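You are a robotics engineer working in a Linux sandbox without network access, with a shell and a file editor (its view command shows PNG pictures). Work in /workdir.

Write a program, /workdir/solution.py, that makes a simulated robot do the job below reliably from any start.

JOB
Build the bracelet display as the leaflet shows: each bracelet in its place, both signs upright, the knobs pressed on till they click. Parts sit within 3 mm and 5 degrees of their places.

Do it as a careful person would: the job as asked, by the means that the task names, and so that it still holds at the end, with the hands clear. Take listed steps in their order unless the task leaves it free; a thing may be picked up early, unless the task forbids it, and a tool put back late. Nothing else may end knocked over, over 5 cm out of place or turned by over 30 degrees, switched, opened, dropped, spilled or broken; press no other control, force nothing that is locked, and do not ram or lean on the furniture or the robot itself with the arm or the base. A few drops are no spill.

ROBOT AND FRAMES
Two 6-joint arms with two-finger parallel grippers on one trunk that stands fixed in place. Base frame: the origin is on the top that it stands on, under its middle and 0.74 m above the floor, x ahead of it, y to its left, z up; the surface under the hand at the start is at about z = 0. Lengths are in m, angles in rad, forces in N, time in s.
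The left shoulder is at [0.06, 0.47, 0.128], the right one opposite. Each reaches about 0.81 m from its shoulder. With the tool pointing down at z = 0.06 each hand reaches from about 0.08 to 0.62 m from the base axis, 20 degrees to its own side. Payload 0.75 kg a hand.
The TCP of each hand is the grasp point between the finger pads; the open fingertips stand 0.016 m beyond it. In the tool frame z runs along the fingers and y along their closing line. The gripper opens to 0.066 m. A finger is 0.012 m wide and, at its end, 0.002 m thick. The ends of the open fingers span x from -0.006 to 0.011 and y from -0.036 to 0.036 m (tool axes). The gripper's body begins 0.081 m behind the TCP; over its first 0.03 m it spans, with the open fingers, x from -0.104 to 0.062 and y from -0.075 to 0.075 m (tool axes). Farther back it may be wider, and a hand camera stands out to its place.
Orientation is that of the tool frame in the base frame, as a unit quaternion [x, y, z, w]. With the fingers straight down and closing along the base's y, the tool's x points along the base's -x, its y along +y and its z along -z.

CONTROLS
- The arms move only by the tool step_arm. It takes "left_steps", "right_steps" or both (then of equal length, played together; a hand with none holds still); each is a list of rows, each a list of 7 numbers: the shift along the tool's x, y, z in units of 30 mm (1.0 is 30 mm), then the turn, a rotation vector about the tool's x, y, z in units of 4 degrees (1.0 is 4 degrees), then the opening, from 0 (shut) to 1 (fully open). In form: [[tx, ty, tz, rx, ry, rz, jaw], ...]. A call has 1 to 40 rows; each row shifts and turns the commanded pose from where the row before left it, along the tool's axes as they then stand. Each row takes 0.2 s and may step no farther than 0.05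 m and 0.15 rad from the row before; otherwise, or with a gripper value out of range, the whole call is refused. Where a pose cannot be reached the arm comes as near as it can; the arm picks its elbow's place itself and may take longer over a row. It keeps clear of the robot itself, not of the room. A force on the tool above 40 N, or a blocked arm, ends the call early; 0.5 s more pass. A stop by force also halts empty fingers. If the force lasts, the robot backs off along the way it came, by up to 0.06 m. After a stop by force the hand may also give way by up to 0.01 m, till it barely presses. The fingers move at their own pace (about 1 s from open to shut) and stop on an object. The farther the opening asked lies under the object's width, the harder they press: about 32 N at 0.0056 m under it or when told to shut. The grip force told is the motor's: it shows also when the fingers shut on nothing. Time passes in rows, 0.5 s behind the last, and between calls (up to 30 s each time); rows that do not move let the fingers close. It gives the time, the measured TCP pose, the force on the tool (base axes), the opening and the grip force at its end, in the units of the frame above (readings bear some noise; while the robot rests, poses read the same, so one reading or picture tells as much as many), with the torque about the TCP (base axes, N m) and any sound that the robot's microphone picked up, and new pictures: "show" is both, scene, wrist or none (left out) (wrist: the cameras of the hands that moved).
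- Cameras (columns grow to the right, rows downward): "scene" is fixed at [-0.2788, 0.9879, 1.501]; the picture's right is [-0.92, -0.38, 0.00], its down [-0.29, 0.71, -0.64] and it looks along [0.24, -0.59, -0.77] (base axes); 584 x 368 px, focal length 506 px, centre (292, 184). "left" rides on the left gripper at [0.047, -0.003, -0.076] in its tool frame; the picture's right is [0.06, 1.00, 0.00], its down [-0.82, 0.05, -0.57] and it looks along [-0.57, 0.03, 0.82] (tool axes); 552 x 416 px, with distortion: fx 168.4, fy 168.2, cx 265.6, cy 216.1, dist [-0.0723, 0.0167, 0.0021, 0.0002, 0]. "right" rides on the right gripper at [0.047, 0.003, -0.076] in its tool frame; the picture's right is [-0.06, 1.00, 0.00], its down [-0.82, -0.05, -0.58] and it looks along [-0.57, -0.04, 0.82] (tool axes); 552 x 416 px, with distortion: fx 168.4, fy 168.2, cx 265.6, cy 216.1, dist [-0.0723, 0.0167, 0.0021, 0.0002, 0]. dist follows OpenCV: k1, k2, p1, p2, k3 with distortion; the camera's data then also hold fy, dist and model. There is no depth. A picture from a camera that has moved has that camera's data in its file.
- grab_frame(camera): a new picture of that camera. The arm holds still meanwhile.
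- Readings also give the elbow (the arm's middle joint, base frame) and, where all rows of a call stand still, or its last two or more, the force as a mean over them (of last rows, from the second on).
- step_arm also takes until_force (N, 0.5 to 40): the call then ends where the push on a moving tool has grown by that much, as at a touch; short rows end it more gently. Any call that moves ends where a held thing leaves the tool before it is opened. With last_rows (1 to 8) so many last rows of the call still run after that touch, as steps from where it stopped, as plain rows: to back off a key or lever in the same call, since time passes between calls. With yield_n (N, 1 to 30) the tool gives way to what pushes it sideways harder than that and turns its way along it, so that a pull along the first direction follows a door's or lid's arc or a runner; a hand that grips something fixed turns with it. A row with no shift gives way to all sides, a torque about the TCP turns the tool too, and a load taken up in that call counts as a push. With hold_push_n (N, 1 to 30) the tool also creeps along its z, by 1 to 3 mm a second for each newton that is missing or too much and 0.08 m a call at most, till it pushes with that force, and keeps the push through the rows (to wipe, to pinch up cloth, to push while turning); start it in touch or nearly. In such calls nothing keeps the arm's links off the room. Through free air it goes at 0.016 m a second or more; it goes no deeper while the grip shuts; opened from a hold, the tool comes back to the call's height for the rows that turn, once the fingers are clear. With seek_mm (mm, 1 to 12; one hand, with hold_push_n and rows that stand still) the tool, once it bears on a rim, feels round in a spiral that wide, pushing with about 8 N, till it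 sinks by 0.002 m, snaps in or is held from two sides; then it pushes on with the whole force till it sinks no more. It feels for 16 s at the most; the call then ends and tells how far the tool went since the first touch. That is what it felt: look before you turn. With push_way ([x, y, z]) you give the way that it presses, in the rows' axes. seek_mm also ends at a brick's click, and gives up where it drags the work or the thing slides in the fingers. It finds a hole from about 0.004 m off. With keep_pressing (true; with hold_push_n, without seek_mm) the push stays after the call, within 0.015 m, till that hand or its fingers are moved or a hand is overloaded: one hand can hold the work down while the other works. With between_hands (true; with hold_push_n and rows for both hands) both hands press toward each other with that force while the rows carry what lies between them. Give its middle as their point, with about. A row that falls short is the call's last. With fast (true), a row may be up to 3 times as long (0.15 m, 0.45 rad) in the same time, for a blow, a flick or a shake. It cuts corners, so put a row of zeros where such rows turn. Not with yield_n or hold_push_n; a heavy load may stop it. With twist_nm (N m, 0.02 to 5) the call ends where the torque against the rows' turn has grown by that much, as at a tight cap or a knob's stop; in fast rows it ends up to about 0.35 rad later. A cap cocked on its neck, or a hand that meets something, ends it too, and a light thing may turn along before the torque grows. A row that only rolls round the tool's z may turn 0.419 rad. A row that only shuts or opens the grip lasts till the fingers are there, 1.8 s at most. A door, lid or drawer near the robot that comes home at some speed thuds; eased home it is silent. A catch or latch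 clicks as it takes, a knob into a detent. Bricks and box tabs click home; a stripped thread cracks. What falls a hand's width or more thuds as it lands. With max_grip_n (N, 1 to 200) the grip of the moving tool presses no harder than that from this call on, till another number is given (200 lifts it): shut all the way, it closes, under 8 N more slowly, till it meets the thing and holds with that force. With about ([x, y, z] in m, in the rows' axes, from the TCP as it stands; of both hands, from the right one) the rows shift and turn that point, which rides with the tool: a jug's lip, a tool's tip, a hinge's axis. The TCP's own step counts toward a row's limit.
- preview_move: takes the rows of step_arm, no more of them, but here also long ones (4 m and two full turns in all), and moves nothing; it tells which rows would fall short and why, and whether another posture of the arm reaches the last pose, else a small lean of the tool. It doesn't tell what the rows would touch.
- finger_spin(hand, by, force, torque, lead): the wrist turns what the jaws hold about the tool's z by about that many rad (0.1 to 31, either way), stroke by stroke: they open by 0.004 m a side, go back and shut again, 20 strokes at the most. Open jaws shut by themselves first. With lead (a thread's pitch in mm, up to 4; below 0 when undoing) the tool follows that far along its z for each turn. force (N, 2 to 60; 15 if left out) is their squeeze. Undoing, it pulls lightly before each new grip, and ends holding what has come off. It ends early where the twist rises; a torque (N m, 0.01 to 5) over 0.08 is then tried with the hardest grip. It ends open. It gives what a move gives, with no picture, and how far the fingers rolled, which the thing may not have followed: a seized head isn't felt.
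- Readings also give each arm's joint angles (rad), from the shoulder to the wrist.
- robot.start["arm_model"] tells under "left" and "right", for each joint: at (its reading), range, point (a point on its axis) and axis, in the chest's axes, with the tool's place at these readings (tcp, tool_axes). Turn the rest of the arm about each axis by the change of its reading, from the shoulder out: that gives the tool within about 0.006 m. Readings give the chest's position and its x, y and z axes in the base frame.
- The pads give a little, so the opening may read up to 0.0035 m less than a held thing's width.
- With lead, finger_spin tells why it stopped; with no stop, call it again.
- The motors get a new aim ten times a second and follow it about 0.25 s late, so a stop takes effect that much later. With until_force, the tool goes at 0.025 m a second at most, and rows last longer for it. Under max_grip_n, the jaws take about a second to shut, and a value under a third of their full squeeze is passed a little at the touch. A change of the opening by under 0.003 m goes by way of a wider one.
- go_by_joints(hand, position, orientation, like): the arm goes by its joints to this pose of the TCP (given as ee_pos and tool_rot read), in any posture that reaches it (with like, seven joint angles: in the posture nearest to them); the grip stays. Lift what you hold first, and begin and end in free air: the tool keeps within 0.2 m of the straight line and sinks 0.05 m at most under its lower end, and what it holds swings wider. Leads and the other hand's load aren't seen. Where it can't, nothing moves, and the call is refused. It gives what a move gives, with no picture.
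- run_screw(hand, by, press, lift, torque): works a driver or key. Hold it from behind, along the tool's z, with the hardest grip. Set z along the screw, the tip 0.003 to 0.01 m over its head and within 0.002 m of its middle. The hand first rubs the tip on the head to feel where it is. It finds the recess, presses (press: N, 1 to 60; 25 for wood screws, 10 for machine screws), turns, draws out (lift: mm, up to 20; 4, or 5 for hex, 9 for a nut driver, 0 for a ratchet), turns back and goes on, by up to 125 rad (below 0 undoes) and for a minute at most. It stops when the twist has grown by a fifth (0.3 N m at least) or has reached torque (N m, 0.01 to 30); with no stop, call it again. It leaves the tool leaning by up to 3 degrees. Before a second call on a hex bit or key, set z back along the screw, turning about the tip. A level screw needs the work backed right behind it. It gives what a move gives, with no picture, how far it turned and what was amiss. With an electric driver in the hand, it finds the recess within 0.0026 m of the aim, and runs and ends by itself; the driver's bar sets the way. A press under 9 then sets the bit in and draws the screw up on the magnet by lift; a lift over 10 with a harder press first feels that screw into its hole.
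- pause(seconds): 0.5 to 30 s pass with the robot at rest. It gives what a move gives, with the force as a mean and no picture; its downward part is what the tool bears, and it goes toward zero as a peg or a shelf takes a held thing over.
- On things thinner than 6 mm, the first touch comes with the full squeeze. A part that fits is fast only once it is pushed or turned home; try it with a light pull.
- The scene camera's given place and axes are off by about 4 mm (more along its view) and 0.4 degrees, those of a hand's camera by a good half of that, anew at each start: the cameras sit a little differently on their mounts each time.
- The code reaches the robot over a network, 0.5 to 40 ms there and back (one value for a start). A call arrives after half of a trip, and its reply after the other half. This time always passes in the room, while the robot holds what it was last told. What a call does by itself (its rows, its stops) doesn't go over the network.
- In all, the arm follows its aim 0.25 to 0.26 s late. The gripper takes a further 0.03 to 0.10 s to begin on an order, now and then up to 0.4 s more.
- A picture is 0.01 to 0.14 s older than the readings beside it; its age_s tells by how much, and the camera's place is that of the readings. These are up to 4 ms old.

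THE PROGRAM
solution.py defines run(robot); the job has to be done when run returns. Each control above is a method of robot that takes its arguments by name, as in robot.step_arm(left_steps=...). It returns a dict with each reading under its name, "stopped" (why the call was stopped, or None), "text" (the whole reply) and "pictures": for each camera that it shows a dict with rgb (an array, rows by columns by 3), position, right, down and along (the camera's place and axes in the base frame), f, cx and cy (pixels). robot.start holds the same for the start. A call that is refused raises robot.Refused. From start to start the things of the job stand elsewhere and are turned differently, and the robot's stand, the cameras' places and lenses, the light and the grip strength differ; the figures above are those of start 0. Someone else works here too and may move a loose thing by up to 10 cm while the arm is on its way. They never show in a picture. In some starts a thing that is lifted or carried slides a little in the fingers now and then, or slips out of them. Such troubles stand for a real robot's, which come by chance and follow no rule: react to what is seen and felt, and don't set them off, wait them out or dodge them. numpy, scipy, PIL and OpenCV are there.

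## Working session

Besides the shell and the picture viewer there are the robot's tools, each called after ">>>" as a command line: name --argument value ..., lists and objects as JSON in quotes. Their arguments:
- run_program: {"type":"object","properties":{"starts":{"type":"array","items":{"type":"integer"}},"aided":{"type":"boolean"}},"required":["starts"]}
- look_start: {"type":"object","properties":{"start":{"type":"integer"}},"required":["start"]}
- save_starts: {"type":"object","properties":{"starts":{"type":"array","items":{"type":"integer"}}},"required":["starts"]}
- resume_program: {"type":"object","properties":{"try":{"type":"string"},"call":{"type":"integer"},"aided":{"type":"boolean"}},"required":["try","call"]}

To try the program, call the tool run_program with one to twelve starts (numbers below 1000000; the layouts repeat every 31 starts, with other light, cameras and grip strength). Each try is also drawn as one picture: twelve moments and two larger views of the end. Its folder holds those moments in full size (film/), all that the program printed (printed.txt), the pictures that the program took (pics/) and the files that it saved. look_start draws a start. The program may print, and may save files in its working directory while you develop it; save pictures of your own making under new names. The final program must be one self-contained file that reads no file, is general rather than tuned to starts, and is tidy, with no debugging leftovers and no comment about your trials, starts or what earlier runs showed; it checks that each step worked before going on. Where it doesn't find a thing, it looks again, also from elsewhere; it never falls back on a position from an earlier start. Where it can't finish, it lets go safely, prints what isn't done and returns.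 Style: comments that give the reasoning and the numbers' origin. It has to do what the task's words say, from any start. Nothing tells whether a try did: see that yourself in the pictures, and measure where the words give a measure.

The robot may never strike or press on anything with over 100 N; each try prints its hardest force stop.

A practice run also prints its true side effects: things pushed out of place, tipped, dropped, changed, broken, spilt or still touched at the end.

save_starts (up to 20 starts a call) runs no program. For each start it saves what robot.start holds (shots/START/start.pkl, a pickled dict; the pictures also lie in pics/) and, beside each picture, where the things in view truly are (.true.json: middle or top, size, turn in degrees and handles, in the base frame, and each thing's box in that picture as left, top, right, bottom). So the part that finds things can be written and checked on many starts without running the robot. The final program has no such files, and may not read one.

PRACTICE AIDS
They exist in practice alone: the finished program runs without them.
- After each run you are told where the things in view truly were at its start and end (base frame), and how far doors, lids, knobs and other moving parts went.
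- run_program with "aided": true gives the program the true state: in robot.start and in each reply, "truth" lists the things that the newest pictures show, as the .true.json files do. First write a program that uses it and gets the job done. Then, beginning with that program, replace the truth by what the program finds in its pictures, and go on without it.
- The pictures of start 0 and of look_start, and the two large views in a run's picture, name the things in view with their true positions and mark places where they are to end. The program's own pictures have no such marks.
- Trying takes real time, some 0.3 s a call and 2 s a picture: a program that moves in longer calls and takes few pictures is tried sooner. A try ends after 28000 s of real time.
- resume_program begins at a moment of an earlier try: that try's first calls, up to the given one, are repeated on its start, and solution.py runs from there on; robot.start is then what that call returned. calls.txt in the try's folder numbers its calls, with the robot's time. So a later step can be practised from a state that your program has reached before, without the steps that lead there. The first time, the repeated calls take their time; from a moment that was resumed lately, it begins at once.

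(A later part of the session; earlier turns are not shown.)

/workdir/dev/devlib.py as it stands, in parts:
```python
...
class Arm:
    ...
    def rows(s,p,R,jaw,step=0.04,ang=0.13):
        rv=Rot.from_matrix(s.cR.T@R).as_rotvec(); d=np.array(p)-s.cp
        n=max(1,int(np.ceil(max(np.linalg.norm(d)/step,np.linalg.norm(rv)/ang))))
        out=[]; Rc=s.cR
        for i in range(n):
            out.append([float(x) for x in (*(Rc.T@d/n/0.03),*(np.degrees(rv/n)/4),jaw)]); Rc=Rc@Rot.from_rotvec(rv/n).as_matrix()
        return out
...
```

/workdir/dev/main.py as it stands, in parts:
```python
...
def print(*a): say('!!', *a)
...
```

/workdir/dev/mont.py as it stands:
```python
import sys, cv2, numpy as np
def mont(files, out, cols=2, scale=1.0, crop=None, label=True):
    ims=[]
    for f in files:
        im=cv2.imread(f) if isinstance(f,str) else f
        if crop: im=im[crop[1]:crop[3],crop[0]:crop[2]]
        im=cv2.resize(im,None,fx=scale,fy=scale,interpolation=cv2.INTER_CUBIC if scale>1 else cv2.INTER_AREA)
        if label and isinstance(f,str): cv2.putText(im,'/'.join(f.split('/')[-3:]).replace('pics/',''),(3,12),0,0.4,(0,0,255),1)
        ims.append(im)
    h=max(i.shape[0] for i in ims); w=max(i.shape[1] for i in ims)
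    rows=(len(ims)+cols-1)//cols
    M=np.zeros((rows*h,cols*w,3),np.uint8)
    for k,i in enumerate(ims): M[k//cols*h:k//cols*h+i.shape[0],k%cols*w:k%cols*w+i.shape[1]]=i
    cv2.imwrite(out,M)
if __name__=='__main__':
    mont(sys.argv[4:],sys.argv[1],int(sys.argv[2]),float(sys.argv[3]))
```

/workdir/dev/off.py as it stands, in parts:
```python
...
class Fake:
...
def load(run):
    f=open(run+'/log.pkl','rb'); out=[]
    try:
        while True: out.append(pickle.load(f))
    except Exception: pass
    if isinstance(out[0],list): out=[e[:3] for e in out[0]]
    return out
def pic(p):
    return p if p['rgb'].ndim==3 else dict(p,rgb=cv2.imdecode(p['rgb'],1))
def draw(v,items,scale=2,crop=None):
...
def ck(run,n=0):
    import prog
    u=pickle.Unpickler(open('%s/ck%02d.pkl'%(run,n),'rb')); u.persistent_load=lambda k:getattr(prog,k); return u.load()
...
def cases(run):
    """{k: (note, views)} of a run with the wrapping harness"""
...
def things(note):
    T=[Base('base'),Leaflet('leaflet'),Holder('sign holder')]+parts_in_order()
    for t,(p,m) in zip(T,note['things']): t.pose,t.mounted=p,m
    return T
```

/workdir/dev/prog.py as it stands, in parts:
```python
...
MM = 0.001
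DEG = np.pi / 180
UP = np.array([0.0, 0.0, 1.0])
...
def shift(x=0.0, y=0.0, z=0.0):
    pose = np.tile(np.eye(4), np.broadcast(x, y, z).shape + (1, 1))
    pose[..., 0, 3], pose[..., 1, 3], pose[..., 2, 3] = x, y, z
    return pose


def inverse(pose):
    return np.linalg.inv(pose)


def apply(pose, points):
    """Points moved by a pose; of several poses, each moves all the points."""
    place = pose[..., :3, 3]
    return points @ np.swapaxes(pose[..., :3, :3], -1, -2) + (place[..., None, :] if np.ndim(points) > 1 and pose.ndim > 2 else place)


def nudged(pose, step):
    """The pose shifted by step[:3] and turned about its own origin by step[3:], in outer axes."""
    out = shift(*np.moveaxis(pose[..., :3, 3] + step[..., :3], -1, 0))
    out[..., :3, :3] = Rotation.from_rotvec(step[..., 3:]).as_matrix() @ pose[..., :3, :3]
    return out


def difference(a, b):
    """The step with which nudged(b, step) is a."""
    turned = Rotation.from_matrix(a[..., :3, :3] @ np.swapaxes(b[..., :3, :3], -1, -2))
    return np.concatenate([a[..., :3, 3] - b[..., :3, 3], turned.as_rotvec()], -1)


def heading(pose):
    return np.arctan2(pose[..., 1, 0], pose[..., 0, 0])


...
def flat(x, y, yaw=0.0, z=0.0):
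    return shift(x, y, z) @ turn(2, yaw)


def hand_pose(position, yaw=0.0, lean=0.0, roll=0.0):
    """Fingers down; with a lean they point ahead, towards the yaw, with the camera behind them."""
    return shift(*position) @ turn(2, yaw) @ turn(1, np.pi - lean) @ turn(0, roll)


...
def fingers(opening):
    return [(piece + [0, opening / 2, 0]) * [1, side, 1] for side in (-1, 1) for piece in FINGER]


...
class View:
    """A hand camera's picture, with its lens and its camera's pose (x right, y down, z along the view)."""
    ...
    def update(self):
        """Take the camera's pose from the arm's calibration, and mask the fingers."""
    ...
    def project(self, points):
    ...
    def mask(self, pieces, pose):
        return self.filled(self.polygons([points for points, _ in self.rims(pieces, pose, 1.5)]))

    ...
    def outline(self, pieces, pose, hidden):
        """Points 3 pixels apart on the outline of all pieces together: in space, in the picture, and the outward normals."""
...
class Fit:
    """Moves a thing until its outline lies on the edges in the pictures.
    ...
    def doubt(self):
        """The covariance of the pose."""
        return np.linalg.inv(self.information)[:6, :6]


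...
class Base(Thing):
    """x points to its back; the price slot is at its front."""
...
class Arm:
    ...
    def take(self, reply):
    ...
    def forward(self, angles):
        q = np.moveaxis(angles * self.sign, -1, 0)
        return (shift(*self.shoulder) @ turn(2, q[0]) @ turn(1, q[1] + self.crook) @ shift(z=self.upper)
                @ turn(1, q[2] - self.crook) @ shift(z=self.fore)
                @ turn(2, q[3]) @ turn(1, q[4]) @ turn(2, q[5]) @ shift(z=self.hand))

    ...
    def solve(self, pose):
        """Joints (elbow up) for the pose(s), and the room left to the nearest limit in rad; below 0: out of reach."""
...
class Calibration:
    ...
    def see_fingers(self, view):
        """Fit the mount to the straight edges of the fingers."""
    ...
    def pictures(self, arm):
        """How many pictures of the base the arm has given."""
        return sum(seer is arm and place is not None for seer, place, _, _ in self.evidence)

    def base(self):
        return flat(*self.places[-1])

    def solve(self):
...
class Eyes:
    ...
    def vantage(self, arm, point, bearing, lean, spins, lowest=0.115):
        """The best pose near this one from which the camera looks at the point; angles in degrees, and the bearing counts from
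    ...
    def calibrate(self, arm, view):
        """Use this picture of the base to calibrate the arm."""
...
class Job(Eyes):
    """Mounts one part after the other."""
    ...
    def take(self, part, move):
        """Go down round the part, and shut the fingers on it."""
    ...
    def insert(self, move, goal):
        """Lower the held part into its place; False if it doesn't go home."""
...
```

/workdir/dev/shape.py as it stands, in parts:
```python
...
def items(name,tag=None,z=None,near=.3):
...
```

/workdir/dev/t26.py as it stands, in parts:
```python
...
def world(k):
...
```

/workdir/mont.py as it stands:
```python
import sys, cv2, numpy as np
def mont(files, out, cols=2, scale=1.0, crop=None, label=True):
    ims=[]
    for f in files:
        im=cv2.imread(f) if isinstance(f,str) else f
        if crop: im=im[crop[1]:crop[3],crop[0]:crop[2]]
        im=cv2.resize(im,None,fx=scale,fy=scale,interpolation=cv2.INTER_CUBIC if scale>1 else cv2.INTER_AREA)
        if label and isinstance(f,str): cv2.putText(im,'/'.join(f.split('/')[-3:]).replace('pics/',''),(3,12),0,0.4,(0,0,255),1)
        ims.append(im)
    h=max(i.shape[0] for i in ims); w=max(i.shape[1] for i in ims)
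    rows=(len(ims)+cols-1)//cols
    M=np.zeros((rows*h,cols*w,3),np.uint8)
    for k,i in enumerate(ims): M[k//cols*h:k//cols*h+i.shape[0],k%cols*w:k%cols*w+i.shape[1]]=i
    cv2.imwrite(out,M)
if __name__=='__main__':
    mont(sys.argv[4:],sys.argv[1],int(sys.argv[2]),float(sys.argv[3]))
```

```bash
cd /workdir && cat > dev/t34.py <<'E'
from off import *
C=cases('runs/021_start0'); ims=[]
for k in (8,22,33,47,61,63,82,89,96):
    n,V=C[k]; T=things(n); B=T[0]; b=[t for v in V for t in (v.truth or []) if t['name']=='display base'][-1]
    nom=flat(b['centre'][0]-6.5e-3,b['centre'][1]+1.8e-3,(b['yaw']+90)*DEG)
    for t in T[3:]:
        if t.mounted: t.pose=nom@t.place
    others=[t for t in T[1:] if t.pose is not None]; riders=[t for t in others if t.mounted and isinstance(t,(Roll,Bar))]
    for v in V:
        f=Fit(B,nom,[v],[.01]*3+[.03]*3,14,others=others,riders=riders)
        print(k,v.arm.side[0],v.joints,'%.2f'%f.support,f.step[:3]*1e3,f.step[3:6]/DEG,'%.2f'%f.step[6],np.sqrt(np.diag(f.doubt()))[:3]*1e3)
        if k in(33,61,82): ims.append(draw(v,[([(p,pa) for _,_,p,pa in f.faces],f.pose)])[:560,100:1000])
mont(ims,'tmp/a.png',2,.8)
E
python3 dev/t34.py
```

```text
8 r [ 0.83  0.76  0.65  0.28  1.64 -0.88] 0.97 [0.29 0.79 2.92] [-0.09 -0.37 -0.07] 0.06 [0.19 0.26 0.63]
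8 r [ 1.14  0.77  0.65 -0.39  1.64  0.9 ] 0.97 [2.21 0.23 1.92] [ 0.12 -0.16  0.37] -0.02 [0.07 0.09 0.2 ]
22 r [ 0.6   0.39  1.31  0.3   1.4  -0.28] 0.89 [-0.53  1.27  0.67] [-0.35  0.04 -0.01] 0.26 [0.12 0.21 0.47]
22 r [ 1.07  0.4   1.3  -0.4   1.4   0.3 ] 0.98 [ 0.91 -0.66  1.8 ] [ 0.16 -0.19  0.33] -0.06 [0.08 0.08 0.26]
33 l [ 1.33  0.85  0.64 -0.73  1.59  1.07] 0.98 [ 1.87 -2.26  1.02] [ 0.23 -0.21 -0.06] -0.19 [0.12 0.07 0.2 ]
33 l [ 0.7   0.83  0.67  0.65  1.58 -1.05] 0.80 [ 0.74 -3.82  4.07] [ 0.26 -0.31  0.62] -0.05 [0.18 0.17 0.32]
47 r [ 0.59  0.38  1.32  0.29  1.39 -0.27] 0.93 [-0.87  2.7   1.35] [ 0.4  -0.27 -0.46] 0.15 [0.16 0.2  0.67]
47 r [ 1.05  0.38  1.31 -0.41  1.39  0.28] 0.99 [ 0.34 -0.66  1.68] [ 0.29 -0.15  0.05] -0.07 [0.08 0.09 0.3 ]
61 l [ 1.32  0.85  0.61 -0.73  1.6   1.03] 0.97 [ 0.61 -1.97  1.15] [ 0.26 -0.3  -0.47] -0.11 [0.2  0.08 0.24]
61 l [ 0.72  0.83  0.63  0.65  1.59 -1.03] 0.85 [-1.03 -4.01  3.77] [0.57 0.42 0.16] -0.21 [0.19 0.16 0.39]
63 r [ 0.84  0.72  0.71  0.28  1.62 -0.88] 0.97 [-0.03  1.34  2.45] [-0.05 -0.39 -0.32] 0.09 [0.17 0.26 0.66]
63 r [ 1.11  0.74  0.69 -0.39  1.62  0.88] 0.97 [1.17 0.61 2.81] [ 0.06 -0.13 -0.  ] 0.03 [0.14 0.1  0.22]
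82 r [ 0.61  0.4   1.29  0.29  1.4  -0.25] 0.95 [-0.78  1.74  1.8 ] [ 0.18 -0.31 -0.39] 0.06 [0.15 0.17 0.68]
82 r [ 1.04  0.38  1.3  -0.4   1.4   0.27] 1.00 [ 0.68 -0.77  1.5 ] [ 0.25 -0.   -0.04] 0.07 [0.08 0.09 0.37]
89 r [ 1.02  0.37  1.18 -0.05  1.58  2.58] 1.00 [-0.12 -0.63  0.69] [-0.09 -0.07 -0.23] 0.01 [0.24 0.14 0.8 ]
89 r [ 0.91  0.49  1.07 -0.05  1.56  2.48] 1.00 [0.82 0.87 2.45] [-0.05 -0.11 -0.17] -0.10 [0.09 0.12 0.74]
96 l [0.84 0.56 0.93 0.16 1.26 2.65] 0.84 [-0.72 -3.3   2.55] [ 0.08 -0.27 -0.08] -0.14 [0.15 0.27 0.39]
96 l [0.96 0.5  1.11 0.12 1.12 2.75] 0.83 [-0.51 -1.99  0.97] [ 0.38 -0.17 -0.17] -0.03 [0.1  0.14 0.22]
```

View /workdir/tmp/a.png

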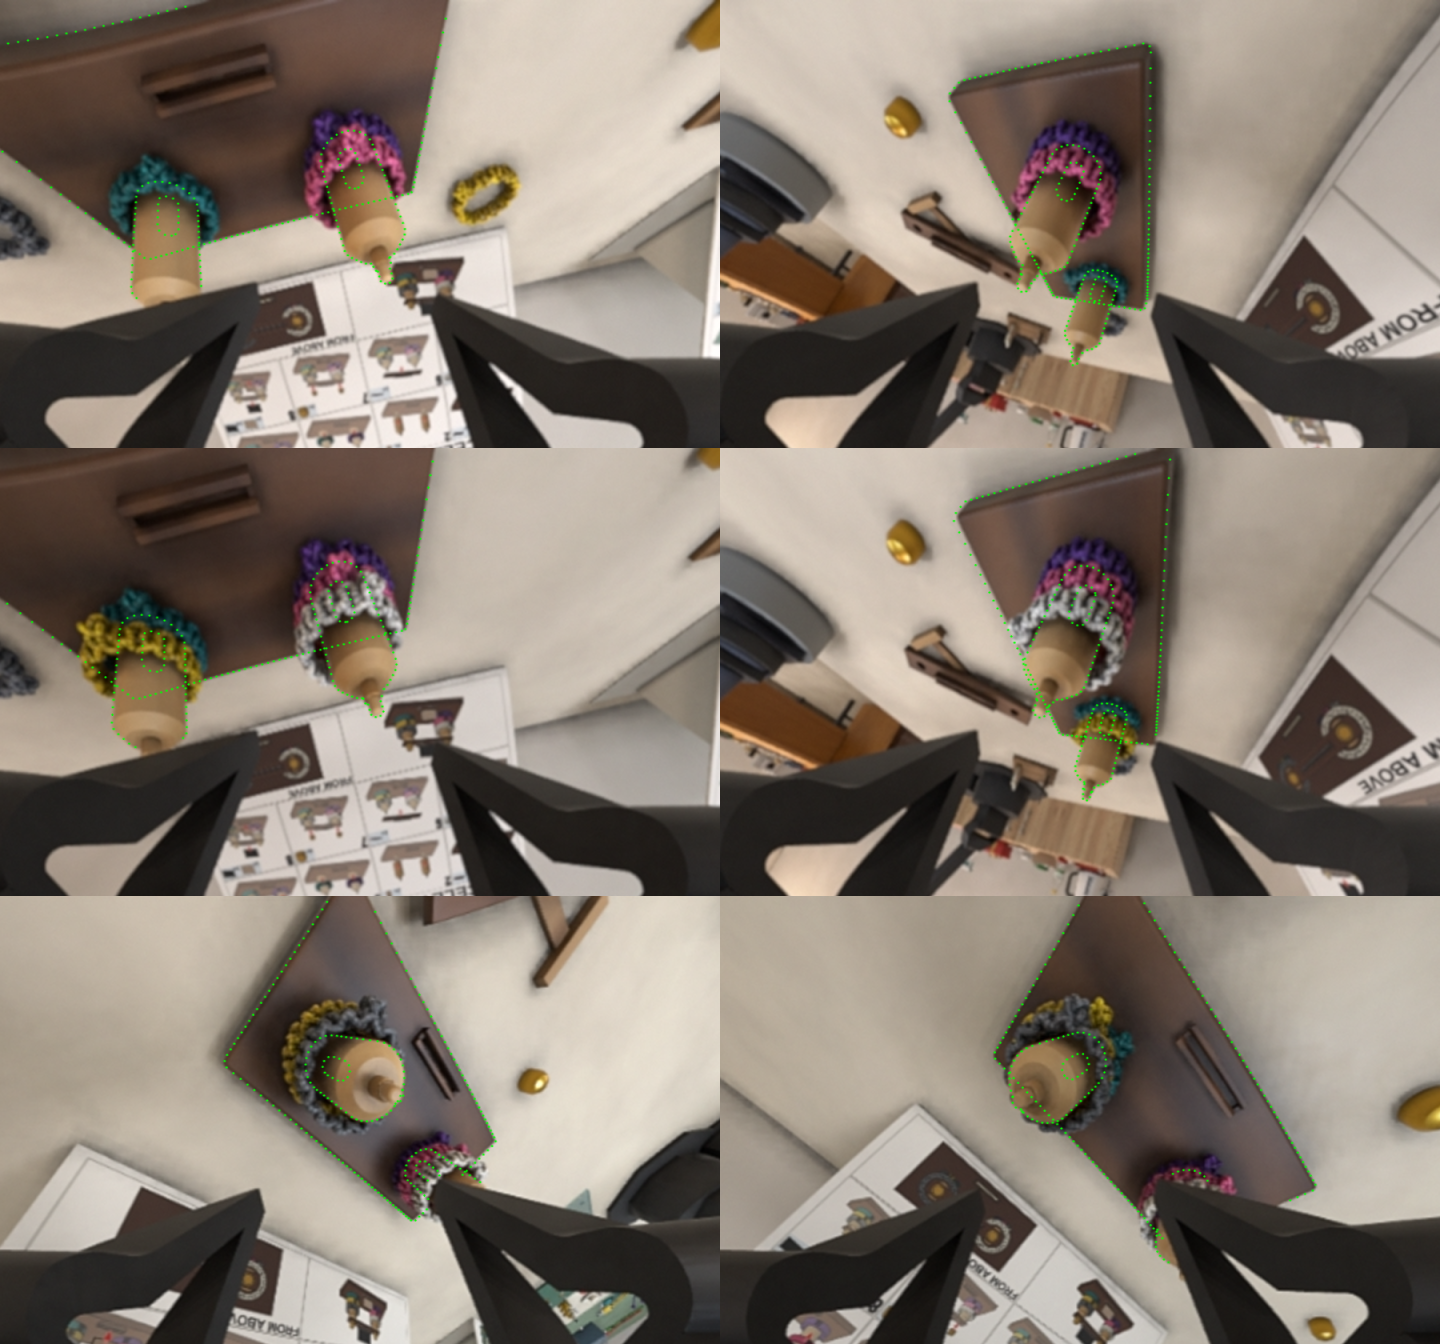

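```bash
cd /workdir && cat > dev/t35.py <<'E'
from off import *
log=load('runs/020_start0'); job=Job(Fake(log[0][2])); A={a.side:a for a in job.arms}
for a in job.arms: print(job.calibration.see_fingers(View(pic(log[0][2]['pictures'][a.side]),a)), job.calibration.mounts[a]*1e3)
raw=[]
for e in log[1:]:
    if e[0]=='note': break
    if e[0]=='refused': continue
    if e[0]!='grab_frame': last=e[2]; continue
    for s,p in e[2]['pictures'].items(): A[s].take(last); raw.append((s,p,A[s].joints,A[s].opening,p.get('age_s')))
print(len(raw),[r[4] for r in raw])
for i,(s,p,j,o,_) in enumerate(raw[:16]):
    a=A[s]; a.joints,a.opening=j,o; v=View(pic(p),a)
    if i%8>=3 or not job.calibration.pictures(a): print(s[0],j,job.calibrate(a,v),end='; ')
old=ck('runs/020_start0',0)
for a,b in zip(job.arms,old.arms): print('\n',a.offsets*1e3,job.calibration.mounts[a]*1e3,'\n',b.offsets*1e3,old.calibration.mounts[b]*1e3)
print(job.base.pose[:3,3]*1e3,old.base.pose[:3,3]*1e3)
for arm,place,misfit,w in job.calibration.evidence:
    if place is not None: print(arm.side[0],misfit(np.r_[arm.offsets,job.calibration.mounts[arm]][None],job.base.pose[None])[0]*1e3)
C=cases('runs/021_start0'); rows=[]
for k,(n,V) in C.items():
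    if n['what']!='base' or k>96: continue
    T=things(n); B=T[0]; b=[t for v in V for t in (v.truth or []) if t['name']=='display base'][-1]
    nom=shift(0,b['centre'][1]+.08)@job.base.pose
    for t in T[3:]:
        if t.mounted: t.pose=nom@t.place
    others=[t for t in T[1:] if t.pose is not None]; riders=[t for t in others if t.mounted and isinstance(t,(Roll,Bar))]
    for v in V:
        v.arm=A[v.arm.side]; v.update()
        f=Fit(B,nom,[v],[.01]*3+[.03]*3,14,others=others,riders=riders)
        if f.support>.85: rows.append((k,v.arm.side,v.joints,inverse(v.pose)@f.pose,f.doubt(),nom))
        if k<48: print(k,v.arm.side[0],v.joints,'%.2f'%f.support,f.step[:3]*1e3,f.step[3:6]/DEG,'%.2f'%f.step[6])
pickle.dump(rows,open('tmp/rows.pkl','wb'))
E
python3 dev/t35.py
```

```text
True [ 0.74 -0.96 -1.64  2.48 -1.72 -2.16]
True [-0.04 -0.38 -0.62  0.67  0.32 -2.24]
18 [0.086, 0.091, 0.081, 0.103, 0.078, 0.085, 0.087, 0.086, 0.094, 0.095, 0.084, 0.099, 0.083, 0.088, 0.089, 0.075, 0.09, 0.097]
r [ 0.57 -0.09  1.63  0.    1.6   0.57] True; r [ 0.79 -0.    1.93  0.38  0.82 -2.12] True; r [ 0.94  0.2   1.55 -0.06  1.03  0.01] True; r [ 1.08 -0.01  1.94 -0.48  0.82  2.12] True; r [ 1.    0.17  1.61 -0.06  1.17 -2.37] True; r [ 0.94 -0.04  1.97 -0.05  0.59 -0.  ] True; l [ 0.84  0.2   1.29 -0.01  1.66  0.84] True; l [ 1.2   0.42  1.35 -0.39  0.96  2.02] True; l [ 1.09  0.49  1.19 -0.03  0.93  0.02] True; l [ 0.99  0.42  1.34  0.32  0.96 -1.98] True; l [ 1.14  0.45  1.26 -0.06  1.06 -2.37] True; l [ 1.09  0.39  1.39 -0.04  0.74  0.02] True; 
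 [ -8.67 -12.88  12.11  53.24  16.14  -6.42] [ 0.83 -1.11 -1.59  0.98 -3.28 -3.05] 
 [-10.56 -12.77  11.29  53.14  15.95  -7.35] [ 0.89 -1.14 -1.57  0.73 -3.87 -3.33]

 [ -7.98 -17.22  16.36  38.18  22.41  -5.14] [ 0.07 -0.44 -0.55  0.05 -1.54 -2.49] 
 [ -9.07 -16.21  14.06  37.7   22.9   -6.88] [ 0.13 -0.4  -0.53  0.4  -2.18 -2.34]
[352.28 -79.03   0.  ] [353.36 -79.27   0.  ]
r [-0.57  0.07  0.92 -4.41 -5.1  -3.88]
r [-0.21  0.22  0.02 -3.69  3.6  -4.65]
r [ 0.22  0.4   0.36  0.49 -7.68 -0.48]
r [-0.24 -0.34 -0.12 -2.94 -0.65  0.1 ]
r [ 0.32  0.16  0.94 -5.25 -0.89  1.25]
r [ 0.39  0.3  -0.59 -1.38 -6.45 -1.96]
l [-0.15 -1.45 -0.98 -0.17 -4.93  0.54]
l [-0.01  0.21 -0.09  3.46 -2.14  1.11]
l [ 0.12 -0.64  0.32  0.9  -1.32  0.14]
l [ 0.   -0.16  0.4   4.62  2.45  4.79]
l [ 0.04  0.08  0.31  1.86 -1.18  0.34]
l [ 0.19  0.16 -0.25  0.17 -6.73 -0.23]
6 r [ 1.08  0.46  1.23 -0.32  1.11  0.71] 0.96 [0.84 0.93 1.33] [-0.2   0.15 -0.1 ] 0.16
8 r [ 0.83  0.76  0.65  0.28  1.64 -0.88] 0.98 [0.42 1.93 2.79] [-0.16 -0.35 -0.29] 0.05
8 r [ 1.14  0.77  0.65 -0.39  1.64  0.9 ] 0.97 [2.36 1.39 1.77] [ 0.08 -0.11  0.16] -0.02
20 r [ 0.65  0.25  1.53  0.36  1.25 -1.39] 0.93 [-0.76  1.43 -0.14] [-0.33  0.32 -0.26] 0.17
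22 r [ 0.6   0.39  1.31  0.3   1.4  -0.28] 0.88 [-0.44  2.6   0.29] [-0.4   0.12 -0.2 ] 0.29
22 r [ 1.07  0.4   1.3  -0.4   1.4   0.3 ] 0.98 [1.19 0.4  1.61] [ 0.11 -0.16  0.12] -0.08
29 r [0.9  0.74 0.68 0.16 1.68 1.71] 0.98 [0.27 2.15 1.12] [ 0.1  -0.02 -0.2 ] 0.20
31 r [ 0.85  0.77  0.63  0.28  1.63 -0.87] 0.98 [0.39 2.27 2.32] [-0.15 -0.38 -0.27] 0.13
31 r [ 1.13  0.76  0.63 -0.39  1.64  0.89] 1.00 [2.14 1.61 2.02] [ 0.05 -0.04  0.14] -0.05
33 l [ 1.33  0.85  0.64 -0.73  1.59  1.07] 0.96 [ 2.28 -1.51  0.82] [ 0.22 -0.15 -0.27] -0.19
33 l [ 0.7   0.83  0.67  0.65  1.58 -1.05] 0.78 [ 1.05 -3.09  3.99] [ 0.35 -0.24  0.42] -0.05
45 r [ 0.82  0.34  1.34 -0.05  1.44  0.02] 0.91 [-0.05  0.81  1.66] [ 0.04  0.82 -0.07] -0.01
47 r [ 0.59  0.38  1.32  0.29  1.39 -0.27] 0.90 [-0.68  3.83  1.34] [ 0.36 -0.21 -0.64] 0.12
47 r [ 1.05  0.38  1.31 -0.41  1.39  0.28] 0.99 [0.64 0.42 1.48] [ 0.23 -0.13 -0.16] -0.08
```

```bash
cd /workdir && cat > dev/t36.py <<'E'
from off import *
log=load('runs/021_start0'); job=Job(Fake(log[0][2])); A={a.side:a for a in job.arms}; R={'left':[],'right':[]}; first=True
for e in log[1:]:
    if e[0] in('refused','note'): continue
    if e[0]!='grab_frame': last=e[2]; continue
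    if first: print([k for k in e[2]],e[2].get('text')); first=False
    for s,p in e[2]['pictures'].items():
        if s=='scene': continue
        a=A[s]; a.take(last); P=shift(*p['position']); P[:3,:3]=np.array([p['right'],p['down'],p['along']]).T
        R[s].append(difference(P,a.forward(a.joints)@a.given_mount)*1e3)
for s in R:
    r=np.array(R[s]); print(s,len(r),'rms',np.sqrt((r**2).mean(0)),'max',np.abs(r).max(0))
E
python3 dev/t36.py; ls runs | head -30; ls dev
```

```text
['stopped', 'text', 'taken', 'truth', 'pictures'] taken
left 44 rms [0.63 0.66 0.24 0.81 0.9  1.44] max [0.96 1.08 0.76 2.27 1.8  2.86]
right 101 rms [0.68 0.72 0.16 0.78 0.94 1.62] max [1.05 1.02 0.46 2.24 2.   3.15]
003_start1
004_start0
005_start0
005_start1
006_start0
006_start1
006_start2
006_start35
006_start4
006_start47
007_start1
008_start0
008_start1
009_start10
009_start12
009_start17
009_start22
009_start27
009_start28
009_start3
009_start30
009_start6
009_start7
010_start7
011_start10
011_start12
011_start17
011_start22
011_start27
011_start3
__pycache__
an1.py
an2.py
an3.py
an4.py
an5.py
an6.py
an7.py
an8.py
conf.py
devlib.py
e1.py
e2.py
e3.py
ed.py
guard.py
lay.py
logtail.py
main.py
mont.py
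off.py
ov.py
prog.py
prog_v2.py
replay.py
shape.py
t1.py
t10.py
t11.py
t12.py
t13.py
t14.py
t15.py
t16.py
t17.py
t18.py
t19.py
t19b.py
t2.py
t20.py
t21.py
t22.py
t23.py
t24.py
t25.py
t26.py
t27.py
t28.py
t29.py
t3.py
t30.py
t31.py
t32.py
t33.py
t34.py
t35.py
t36.py
t4.py
t5.py
t6.py
t7.py
t8.py
t9.py
vis0.py
```

```bash
cd /workdir && sed -i 's/R\[s\].append(difference(P,a.forward(a.joints)@a.given_mount)\*1e3)/R[s].append(difference(inverse(a.forward(a.joints))@P,a.given_mount)*1e3)/; s/^    r=np.array(R\[s\]);.*/    r=np.array(R[s]); print(s,len(r),r.mean(0),r.std(0),np.abs(r-r.mean(0)).max(0))/' dev/t36.py && python3 dev/t36.py | tail -2; cat > dev/t37.py <<'E'
from off import *
log=load('runs/020_start0'); job=Job(Fake(log[0][2])); A={a.side:a for a in job.arms}
for a in job.arms: job.calibration.see_fingers(View(pic(log[0][2]['pictures'][a.side]),a))
rows=[r for r in pickle.load(open('tmp/rows.pkl','rb')) if r[1]=='right']
a=A['right']; m0=job.calibration.mounts[a].copy(); print(len(rows))
noise=np.diag(np.repeat([0.3*MM,1.0e-3],3)**2)
def torq(q):
    r1=a.upper*np.sin(q[1]+a.crook); r2=a.fore*np.sin(q[1]+q[2]); T=a.forward(q); h=T[:3,2]
    rad=np.array([np.cos(q[0]*a.sign[0]),np.sin(q[0]*a.sign[0]),0])
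    return np.array([0,r1+r2,r2,np.cross(h,UP)@(rad*np.sin(q[1]+q[2])+UP*np.cos(q[1]+q[2])),h@rad,0])
def fit(name,ex):
    def res(x,raw=False):
        out=[]
        for k,s,q,seen,cov,nom in rows:
            d=x[:6]+ex(x[15:],q)
            e=difference(a.forward(q+d)@nudged(a.given_mount,x[6:12])@seen,flat(x[12],x[13],x[14])@nom)
            out.append(e if raw else np.linalg.solve(np.linalg.cholesky(cov+noise),e))
        return np.array(out) if raw else np.r_[np.ravel(out),x[:6]/.04,(x[6:12]-m0)/np.repeat([.5e-3,3e-3],3),x[15:]/.05]
    r=least_squares(res,np.r_[np.zeros(6),m0,np.zeros(9)],loss='soft_l1',x_scale=1e-2)
    print(name,'cost %.0f'%r.cost,'rms',np.sqrt((res(r.x,1)**2).mean(0))*1e3,'\n  ',r.x*1e3)
fit('plain',lambda p,q:0)
fit('flex',lambda p,q:p*torq(q))
fit('scale',lambda p,q:p*(q-[.9,.4,1.2,0,1.3,0]))
E
python3 dev/t37.py
```

```text
left 44 [-0.2  -0.04 -0.04 -0.05 -0.45 -1.15] [0.56 0.68 0.26 0.86 0.85 0.74] [1.03 1.15 0.64 2.33 2.04 1.52]
right 101 [-0.06 -0.19 -0.07 -0.15 -0.65 -1.38] [0.61 0.73 0.24 0.91 0.7  0.68] [1.19 1.26 0.67 2.46 1.63 1.66]
28
plain cost 104 rms [0.31 0.49 0.52 2.68 4.44 3.28] 
   [  1.35   3.47  -6.79  54.17  19.84 -10.72   0.78  -0.9   -2.45   0.97  -3.42  -2.31  -2.4    4.11   8.36   0.     0.     0.     0.     0.     0.  ]
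flex cost 103 rms [0.31 0.48 0.49 2.64 4.53 3.21] 
   [  1.92   9.08 -11.53  54.34  20.76 -10.73   0.84  -0.91  -2.48   0.97  -3.63  -2.3   -2.67   4.22   8.8   -0.    -9.4   11.39  -0.11  -1.98   0.  ]
scale cost 100 rms [0.31 0.46 0.49 2.63 4.62 3.1 ] 
   [  1.2    6.75 -12.17  54.57  22.62 -10.69   0.79  -0.9   -2.39   1.05  -3.62  -2.32  -2.09   4.66   8.24   0.78   1.16   3.78   0.71   1.43  -0.55]
```

```bash
cd /workdir && cat > dev/t36.py <<'E'
from off import *
log=load('runs/021_start0'); job=Job(Fake(log[0][2])); A={a.side:a for a in job.arms}; R={'left':[],'right':[]}; Q={'left':[],'right':[]}
for e in log[1:]:
    if e[0] in('refused','note'): continue
    if e[0]!='grab_frame': last=e[2]; continue
    for s,p in e[2]['pictures'].items():
        if s=='scene': continue
        a=A[s]; a.take(last); P=shift(*p['position']); P[:3,:3]=np.array([p['right'],p['down'],p['along']]).T
        T=shift(*last[s+'_ee_pos']); T[:3,:3]=Rotation.from_quat(last[s+'_tool_rot']).as_matrix()
        R[s].append(difference(inverse(T)@P,a.given_mount)*1e3); Q[s].append(np.r_[difference(a.forward(a.joints),T)*1e3,np.array(last[s+'_joint angles'])[a.JOINTS]*1e3-a.joints*1e3])
        if len(R[s])<5: print(p['position'],last[s+'_ee_pos'],R[s][-1])
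for s in R:
  for r in (np.array(R[s]),np.array(Q[s])): print(s,len(r),r.mean(0),r.std(0),np.abs(r-r.mean(0)).max(0))
E
python3 dev/t36.py
```

```text
[ 0.01 -0.13  0.21] [0.0571, -0.1215, 0.1411] [-0.31 -0.8  -0.1  -0.34 -0.2  -1.15]
[ 0.11 -0.16  0.11] [0.0406, -0.1411, 0.0532] [ 0.78  0.38 -0.41 -1.3  -1.99 -1.51]
[ 0.11 -0.16  0.09] [0.0411, -0.1437, 0.0351] [ 0.46  0.3  -0.51 -1.26 -0.06 -2.69]
[ 0.09 -0.16  0.07] [0.0179, -0.1373, 0.015] [ 1.08  0.36 -0.1   0.28 -1.99 -2.24]
[0.46 0.24 0.21] [0.4799, 0.1961, 0.136] [-0.98  0.49 -0.05  1.03 -0.25 -0.8 ]
[0.52 0.27 0.13] [0.485, 0.2431, 0.0519] [ 0.31  0.51  0.03 -0.82 -0.53 -1.89]
[0.52 0.27 0.12] [0.4852, 0.2437, 0.0382] [ 0.31  1.01  0.3   1.29 -1.1  -0.47]
[0.5  0.26 0.09] [0.4643, 0.2312, 0.0158] [ 0.13  0.95 -0.06  0.47 -0.34 -0.71]
left 44 [-0.2  -0.02 -0.03  0.05 -0.37 -1.  ] [0.54 0.65 0.26 0.89 0.95 0.84] [0.97 1.12 0.65 2.61 2.26 1.77]
left 44 [-0.01  0.02 -0.02 -0.3  -0.07 -0.18  0.09  0.34  0.86  0.05 -0.45 -0.7 ] [0.02 0.03 0.01 0.35 0.27 0.24 0.67 0.75 0.49 0.74 0.86 0.83] [0.05 0.09 0.03 0.73 0.91 0.76 1.58 2.08 1.02 1.71 2.1  1.91]
right 101 [-0.08 -0.2  -0.06 -0.21 -0.46 -1.44] [0.62 0.73 0.25 1.01 0.8  0.8 ] [1.19 1.28 0.67 3.08 2.15 2.11]
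right 101 [-0.01 -0.   -0.01  0.14 -0.14  0.06  0.34  0.49  0.41 -0.06 -0.61 -0.31] [0.02 0.03 0.02 0.39 0.36 0.26 0.58 0.61 0.72 0.83 0.93 0.88] [0.06 0.11 0.05 1.13 1.17 1.01 1.33 1.65 1.73 2.15 2.41 2.56]
```

```bash
cd /workdir && cat > dev/t36.py <<'E'
from off import *
log=load('runs/021_start0'); job=Job(Fake(log[0][2])); A={a.side:a for a in job.arms}; R={'left':[],'right':[]}
for e in log[1:]:
    if e[0] in('refused','note'): continue
    if e[0]!='grab_frame': last=e[2]; continue
    for s,p in e[2]['pictures'].items():
        if s=='scene': continue
        a=A[s]; a.take(last); T=shift(*last[s+'_ee_pos']); T[:3,:3]=Rotation.from_quat(last[s+'_tool_rot']).as_matrix()
        R[s].append((T,np.array(p['position']),a.joints))
for s in R:
    M=np.vstack([np.c_[T[:3,:3],np.eye(3)] for T,p,j in R[s]]); y=np.concatenate([p-T[:3,3] for T,p,j in R[s]])*1e3
    x=np.linalg.lstsq(M,y,rcond=None)[0]; r=(y-M@x).reshape(-1,3); print(s,x,r.std(0))
print(np.c_[r,[j for T,p,j in R[s]]][:14])
E
python3 dev/t36.py
```

```text
left [ 47.04  -2.81 -75.7    0.62  -0.64  -0.18] [0.15 0.18 0.21]
right [ 47.01   2.8  -75.67   0.65  -0.69  -0.22] [0.17 0.16 0.17]
[[-0.21  0.06  0.07  1.61 -0.01  1.88 -0.06  1.24  1.46]
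 [-0.01  0.06  0.07  1.41  0.06  2.17  0.46  0.93 -1.8 ]
 [-0.26  0.18  0.28  1.4   0.09  2.21  0.5   0.87 -1.83]
 [ 0.14  0.03 -0.33  1.48  0.15  2.22  0.55  0.78 -1.82]
 [ 0.1   0.04  0.13  1.48  0.05  2.18  0.48  0.89 -1.72]
 [ 0.1  -0.27  0.13  1.08  0.46  1.23 -0.32  1.11  0.71]
 [-0.15  0.03  0.1   1.07  0.54  1.43 -0.37  0.84  0.8 ]
 [-0.18  0.18  0.11  0.83  0.76  0.65  0.28  1.64 -0.88]
 [-0.18  0.16  0.23  1.14  0.77  0.65 -0.39  1.64  0.9 ]
 [-0.02 -0.1   0.12  1.42  0.71  0.79 -0.06  1.62  0.01]
 [ 0.13 -0.05  0.09  1.26  0.36  1.73  0.38  0.8  -1.1 ]
 [-0.39  0.04  0.15  1.26  0.38  1.77  0.4   0.74 -1.11]
 [ 0.04  0.07 -0.01  1.3   0.46  1.72  0.4   0.69 -1.07]
 [ 0.2   0.09 -0.    1.3   0.39  1.68  0.35  0.8  -1.01]]
```

```bash
cd /workdir && cat dev/t26.py dev/lay.py | head -70
```

```text
# planner on all layouts from the truth
from off import *
from lay import layout
import os; os.chdir('/workdir')
def world(k):
    T=layout(k); st=pickle.load(open(f'shots/{k}/start.pkl','rb')); e=Job(Fake(st)); g=lambda n:[t for t in T if t['name']==n]
    b=g('display base')[0]; e.base.pose=flat(*b['centre'][:2],(b['yaw']+90)*DEG)
    for a in e.arms: a.joints=a.solve(hand_pose([0.26,0.45*np.sign(a.shoulder[1]),0.26]))[0]
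    used=[]
    for p in e.parts:
        ts=[t for t in g(p.name) if not any(t is u for u in used)]
        if ts:
            t=ts[0]; used.append(t); p.pose=tpose(t)
            if isinstance(p,Bar) and t['tilt']: p.pose=tpose(t,.008)@turn(0 if t['tilt']>25 else 1,t['tilt']*DEG)
    h,pr=e.parts[12].pose,e.parts[11].pose
    if h is not None: e.holder.pose=h@turn(2,0 if pr is None or (inverse(h)@pr)[1,3]<0 else np.pi)@inverse(Holder.SLOTS['header sign'])
    L=[t for t in T if 'leaflet' in t['name'] or 'card' in t['name']]
    e.world.clutter=cKDTree([[0,0,-1]]); e.share_out()
    return e
if __name__=='__main__':
  for k in map(int,sys.argv[1:]) if sys.argv[1:] else range(31):
    e=world(k); B=e.base.pose; s='%2d'%k
    for p in e.parts:
        s+='|'+p.name[:2]
        if p.pose is None: s+='?'; p.pose=B@p.place; continue
        try:
            for _ in range(3):
                m=plan(e.world,p,B); s+=f" {m.arm.side[0]}{chr(39)*p.grips.index(m.grip)}{LEANS[m.index[1]]/DEG:.0f}"+(f":{m.cost:.0f}" if m.cost>2.5 else ''); p.pose=B@m.goal if m.fitted else m.goal
                if m.final: break
        except Interrupted as x: s+=' NONE'; p.pose=B@p.place
    print(s)
import json,glob,numpy as np
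def layout(k):
    T={}
    for f in sorted(glob.glob(f'/workdir/shots/{k}/pics/*.true.json')):
        d=json.load(open(f)); d=d['things'] if isinstance(d,dict) else d
        for x in d: T[(x['name'],round(x['centre'][0],2),round(x['centre'][1],2))]=x
    return list(T.values())
if __name__=='__main__':
  for k in range(31):
    T=layout(k); g=lambda n:[t for t in T if t['name']==n]
    s=f'{k:2d} '
    for n in('display base','top bar','bar rest','sign holder'):
        for t in g(n): s+=f"{n.split()[-1][:4]} {t['centre'][0]*1e3:.0f},{t['centre'][1]*1e3:.0f} {t['yaw']:.0f}"+(f" t{t['tilt']} z{t['foot_top_z'][0]*1e3:.0f}-{t['foot_top_z'][1]*1e3:.0f}" if n=='top bar' else '')+' | '
    print(s,' '.join(f"R{t['centre'][0]*1e3:.0f},{t['centre'][1]*1e3:.0f}" for t in g('display roll')),' '.join(f"K{t['centre'][0]*1e3:.0f},{t['centre'][1]*1e3:.0f}" for t in g('brass knob')))
```

```bash
cd /workdir && cat > dev/t38.py <<'E'
from t26 import *
cands=[(b,l,s) for b in(0,30,-30,70,-70) for l in(-25,-10,10,25,45) for s in(0,70,-70,140,-140)]
cur=[(30,30,-70),(0,20,0),(-30,30,70),(0,10,-140),(0,45,0)]
J=[]
def info(a,pose,B):
    q=a.solve(pose)[0]; cam=pose@a.mount; v=View.__new__(View); v.pose=cam; v.focal=np.array([168.,168]); v.centre=np.array([266.,216]); v.dist=np.array([-.07,.017,0,0,0]); v.rgb=np.zeros((416,552,3),np.uint8)
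    v.hidden=255*cv2.dilate(v.mask(fingers(.066),pose),np.ones((5,5),np.uint8)); rows=[]
    for pieces,_ in Base.faces:
        P,px,n=v.outline(pieces,B,v.hidden)
        if len(P): rows.append(np.array([((v.project(apply(nudged(B,1e-5*e)@inverse(B),P))-px)*n).sum(1)/1e-5 for e in np.eye(6)]).T)
    S=np.vstack(rows); cov=np.linalg.inv(S.T@S/1.0**2+1e-3*np.eye(6))+np.diag(np.repeat([.4*MM,1.2e-3],3)**2)
    seen=inverse(cam)@B; x=np.vstack([np.zeros(15),1e-6*np.eye(15)])
    m=difference(a.forward(q+x[:,:6])@nudged(a.mount,x[:,6:12])@seen,flat(B[0,3]+x[:,12],B[1,3]+x[:,13],heading(B)+x[:,14])); G=(m[1:]-m[0]).T/1e-6
    return G.T@np.linalg.inv(cov)@G
for k in (0,1,3,6,7,10,12,17,22,27):
    e=world(k); B=e.base.pose; e.leaflet.pose=flat(.58,0.05)
    for a in e.arms:
        I={}
        for c in cands:
            sg=np.sign(-a.shoulder[1]); p=e.vantage(a,B[:3,3]+.02*UP,c[0]*sg,c[1],[c[2]*sg],.14)
            I[c]=0 if p is None else info(a,p,B)
        prior=np.diag(np.r_[np.array([.02,.01,.01,.04,.02,.04]+[.7e-3]*3+[3e-3]*3)**-2,[1e-6]*3])
        # predicted error: low TCP against the camera's idea from 0.12 above and aside, and its height
        H=[]
        for r in(.25,.42,.58):
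            for spin,lean in((0,0),(1.5,.3),(-1.5,.3),(2.6,-.2)):
                T=hand_pose([a.shoulder[0]+r,a.shoulder[1],.02],spin,lean); q=a.solve(T)[0]; x=np.vstack([np.zeros(15),1e-6*np.eye(15)])
                V=hand_pose([a.shoulder[0]+r,a.shoulder[1],.13],0,.2); qv=a.solve(V)[0]; seen=inverse(V@a.mount)@T
                t=a.forward(q+x[:,:6])[:,:3,3]; c=(a.forward(qv+x[:,:6])@nudged(a.mount,x[:,6:12])@seen)[:,:3,3]
                d=np.c_[t[:,2],(t-c)[:,:2]]; H.append((d[1:]-d[0]).T/1e-6)
        J.append((I,prior,np.vstack(H)))
def score(cs): return np.array([np.sqrt(np.mean(np.diag(H@np.linalg.inv(P+sum(I[c] for c in cs))@H.T)))*1e3 for I,P,H in J])
print(score(cur).mean(),score(cur).max()); ch=[]
for i in range(8):
    ch.append(min(cands,key=lambda c:(score(ch+[c])**2).mean())); print(ch[-1],'%.2f %.2f'%(score(ch).mean(),score(ch).max()),np.mean([np.ndim(I[ch[-1]])>0 for I,_,_ in J]))
E
time python3 dev/t38.py
```

```text
Traceback (most recent call last):
  File "/workdir/dev/t38.py", line 33, in <module>
    print(score(cur).mean(),score(cur).max()); ch=[]
          ~~~~~^^^^^
  File "/workdir/dev/t38.py", line 32, in score
    def score(cs): return np.array([np.sqrt(np.mean(np.diag(H@np.linalg.inv(P+sum(I[c] for c in cs))@H.T)))*1e3 for I,P,H in J])
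                                                                              ~~~^^^^^^^^^^^^^^^^^^
  File "/workdir/dev/t38.py", line 32, in <genexpr>
    def score(cs): return np.array([np.sqrt(np.mean(np.diag(H@np.linalg.inv(P+sum(I[c] for c in cs))@H.T)))*1e3 for I,P,H in J])
                                                                                  ~^^^
KeyError: (30, 30, -70)

real	0m32.088s
user	0m32.181s
sys	0m0.100s
```

```bash
cd /workdir && sed -i 's/^cur=.*/cur=[(30,25,-70),(0,25,0),(-30,25,70),(0,10,-140),(0,45,0),(0,10,0)]/' dev/t38.py && time python3 dev/t38.py
```

```text
0.5401298474508448 0.5902145175832245
(0, 10, 70) 1.28 1.80 1.0
(-30, 45, -140) 0.60 0.72 1.0
(30, 45, -70) 0.44 0.49 1.0
(70, 45, -70) 0.38 0.43 0.9
(-30, 25, 0) 0.34 0.39 1.0
(30, 45, 140) 0.31 0.37 1.0
(-70, 45, 70) 0.29 0.34 0.9
(70, 45, 70) 0.27 0.34 0.5
real	0m38.016s
user	0m38.050s
sys	0m0.096s
```

```bash
cd /workdir && cat dev/shape.py | head -50; python3 - <<'E'
import sys; sys.path.insert(0,'dev')
from off import *
l=load('runs/006_start0'); print(len(l),[e[0] for e in l[:8]]); print(l[3][2].keys())
E
```

```text
from off import *
ANY=lambda *r:Paint(*r)
def shapefit(make,p0,items,paint,spread,sig=3,its=4,reach=10):
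    """items: list of [views,pose]; make(p)->pieces"""
    p=np.array(p0,float)
    for it in range(its):
        rows=[]; pieces=make(p); sup=[]
        for k,item in enumerate(items):
            f=Fit([(pieces,paint)],item[1],item[0],spread,reach if it==0 else 3); item[1]=f.pose; sup.append(f.support)
            if f.support<.3: continue
            for v in item[0]:
                full=v.mask(pieces,f.pose)
                for i,pc in enumerate(pieces):
                    P,px,n=v.outline([pc],f.pose,v.hidden,2)
                    if not len(P): continue
                    e,m=v.edges(px,n,3,paint); off=((e-px)*n).sum(1)
                    J=np.stack([((v.project(P+1e-5*a)-px)*n).sum(1)/1e-5 for a in np.eye(3)],1); g=np.linalg.norm(J,axis=1); N=J/g[:,None]
                    ok=(m>.3)&v.shows(e)&(v.read(full,px+1.8*n)==0)
                    if ok.any():
                        Pl=apply(inverse(f.pose),P[ok]); Nl=N[ok]@f.pose[:3,:3]
                        rows.append((k,i,Nl,(Nl*Pl).sum(1)+off[ok]/g[ok],g[ok],np.c_[Nl,np.cross(Pl,Nl)]))
        free=np.array(spread)>2e-4
        def res(x):
            pcs=make(x[:len(p)]); t=x[len(p):].reshape(-1,free.sum())
            return np.concatenate([((N@pcs[i].T).max(1)+A[:,free]@t[k]*1e-3-d)*g for k,i,N,d,g,A in rows]+[(x[:len(p)]-p0)/sig,(t*1e-3/np.array(spread)[free]).ravel()])
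        r=least_squares(res,np.r_[p,np.zeros(len(items)*free.sum())],loss='cauchy',f_scale=.5,max_nfev=12); p=r.x[:len(p)]
    print(p.round(1).tolist(),'med px',np.median(abs(r.fun)).round(2),'support',np.round(np.percentile(sup,[0,50]),2))
    return p
def colours(items,pieces,erode=3):
    out=[]
    for views,pose in items:
        for v in views:
            m=cv2.erode(v.mask(pieces,pose),np.ones((erode,erode)))&(v.hidden==0)
            if m.sum()>20: c=v.colour(v.rgb[m>0]); out.append(c[np.random.permutation(len(c))[:300]])
    c=np.vstack(out); print('  colour 3/15/50/85/97',np.percentile(c,[3,15,50,85,97],axis=0).T.round(2).tolist())
DATA=[replay(r) for r in RUNS]
def items(name,tag=None,z=None,near=.3):
    out=[]
    for V,truth,B in DATA:
        b=[t for t in truth if t['name']=='display base'][0]
        for t in truth:
            if t['name']==name:
                vs=[v for v in V if v.tag==(tag or name) and (tag or target(v,truth) is t)]
                if vs: out.append([vs,shift(*(B[:2,3]-b['centre'][:2]))@tpose(t,z)]); out[-1].append(t); out[-1]=out[-1][:2]; TR.append(t)
    return out
TR=[]
if __name__=='__main__':
    ims=[]
    I=items('display roll'); mk=lambda p:[lathe([(p[0]-p[8],0),(p[0],p[8]),(p[0],p[1]),(p[2],p[3])],48),lathe([(p[4],p[3]),(p[4],p[5])]),lathe([(p[6],p[5]),(p[6],95),(p[7],97)])]
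    p=shapefit(mk,[18,66,12,76,4.5,86,3.5,2.5,1],I,BEECH,[.01,.01,1e-4,1e-4,1e-4,1e-4]); colours(I,mk(p))
42 ['start', 'go_by_joints', 'go_by_joints', 'step_arm', 'step_arm', 'step_arm', 'step_arm', 'step_arm']
dict_keys(['stopped', 'text', 't', 'left_ee_pos', 'left_tool_rot', 'left_contact_force', 'left_mean force', 'left_ft_torque', 'left_grip_width', 'left_gripper_force', 'left_joint angles', 'left_elbow', 'right_ee_pos', 'right_tool_rot', 'right_contact_force', 'right_mean force', 'right_ft_torque', 'right_grip_width', 'right_gripper_force', 'right_joint angles', 'right_elbow', "right joints allow a turn about the tool's z of", 'chest position', 'chest axes', 'pictures', 'wall'])
```

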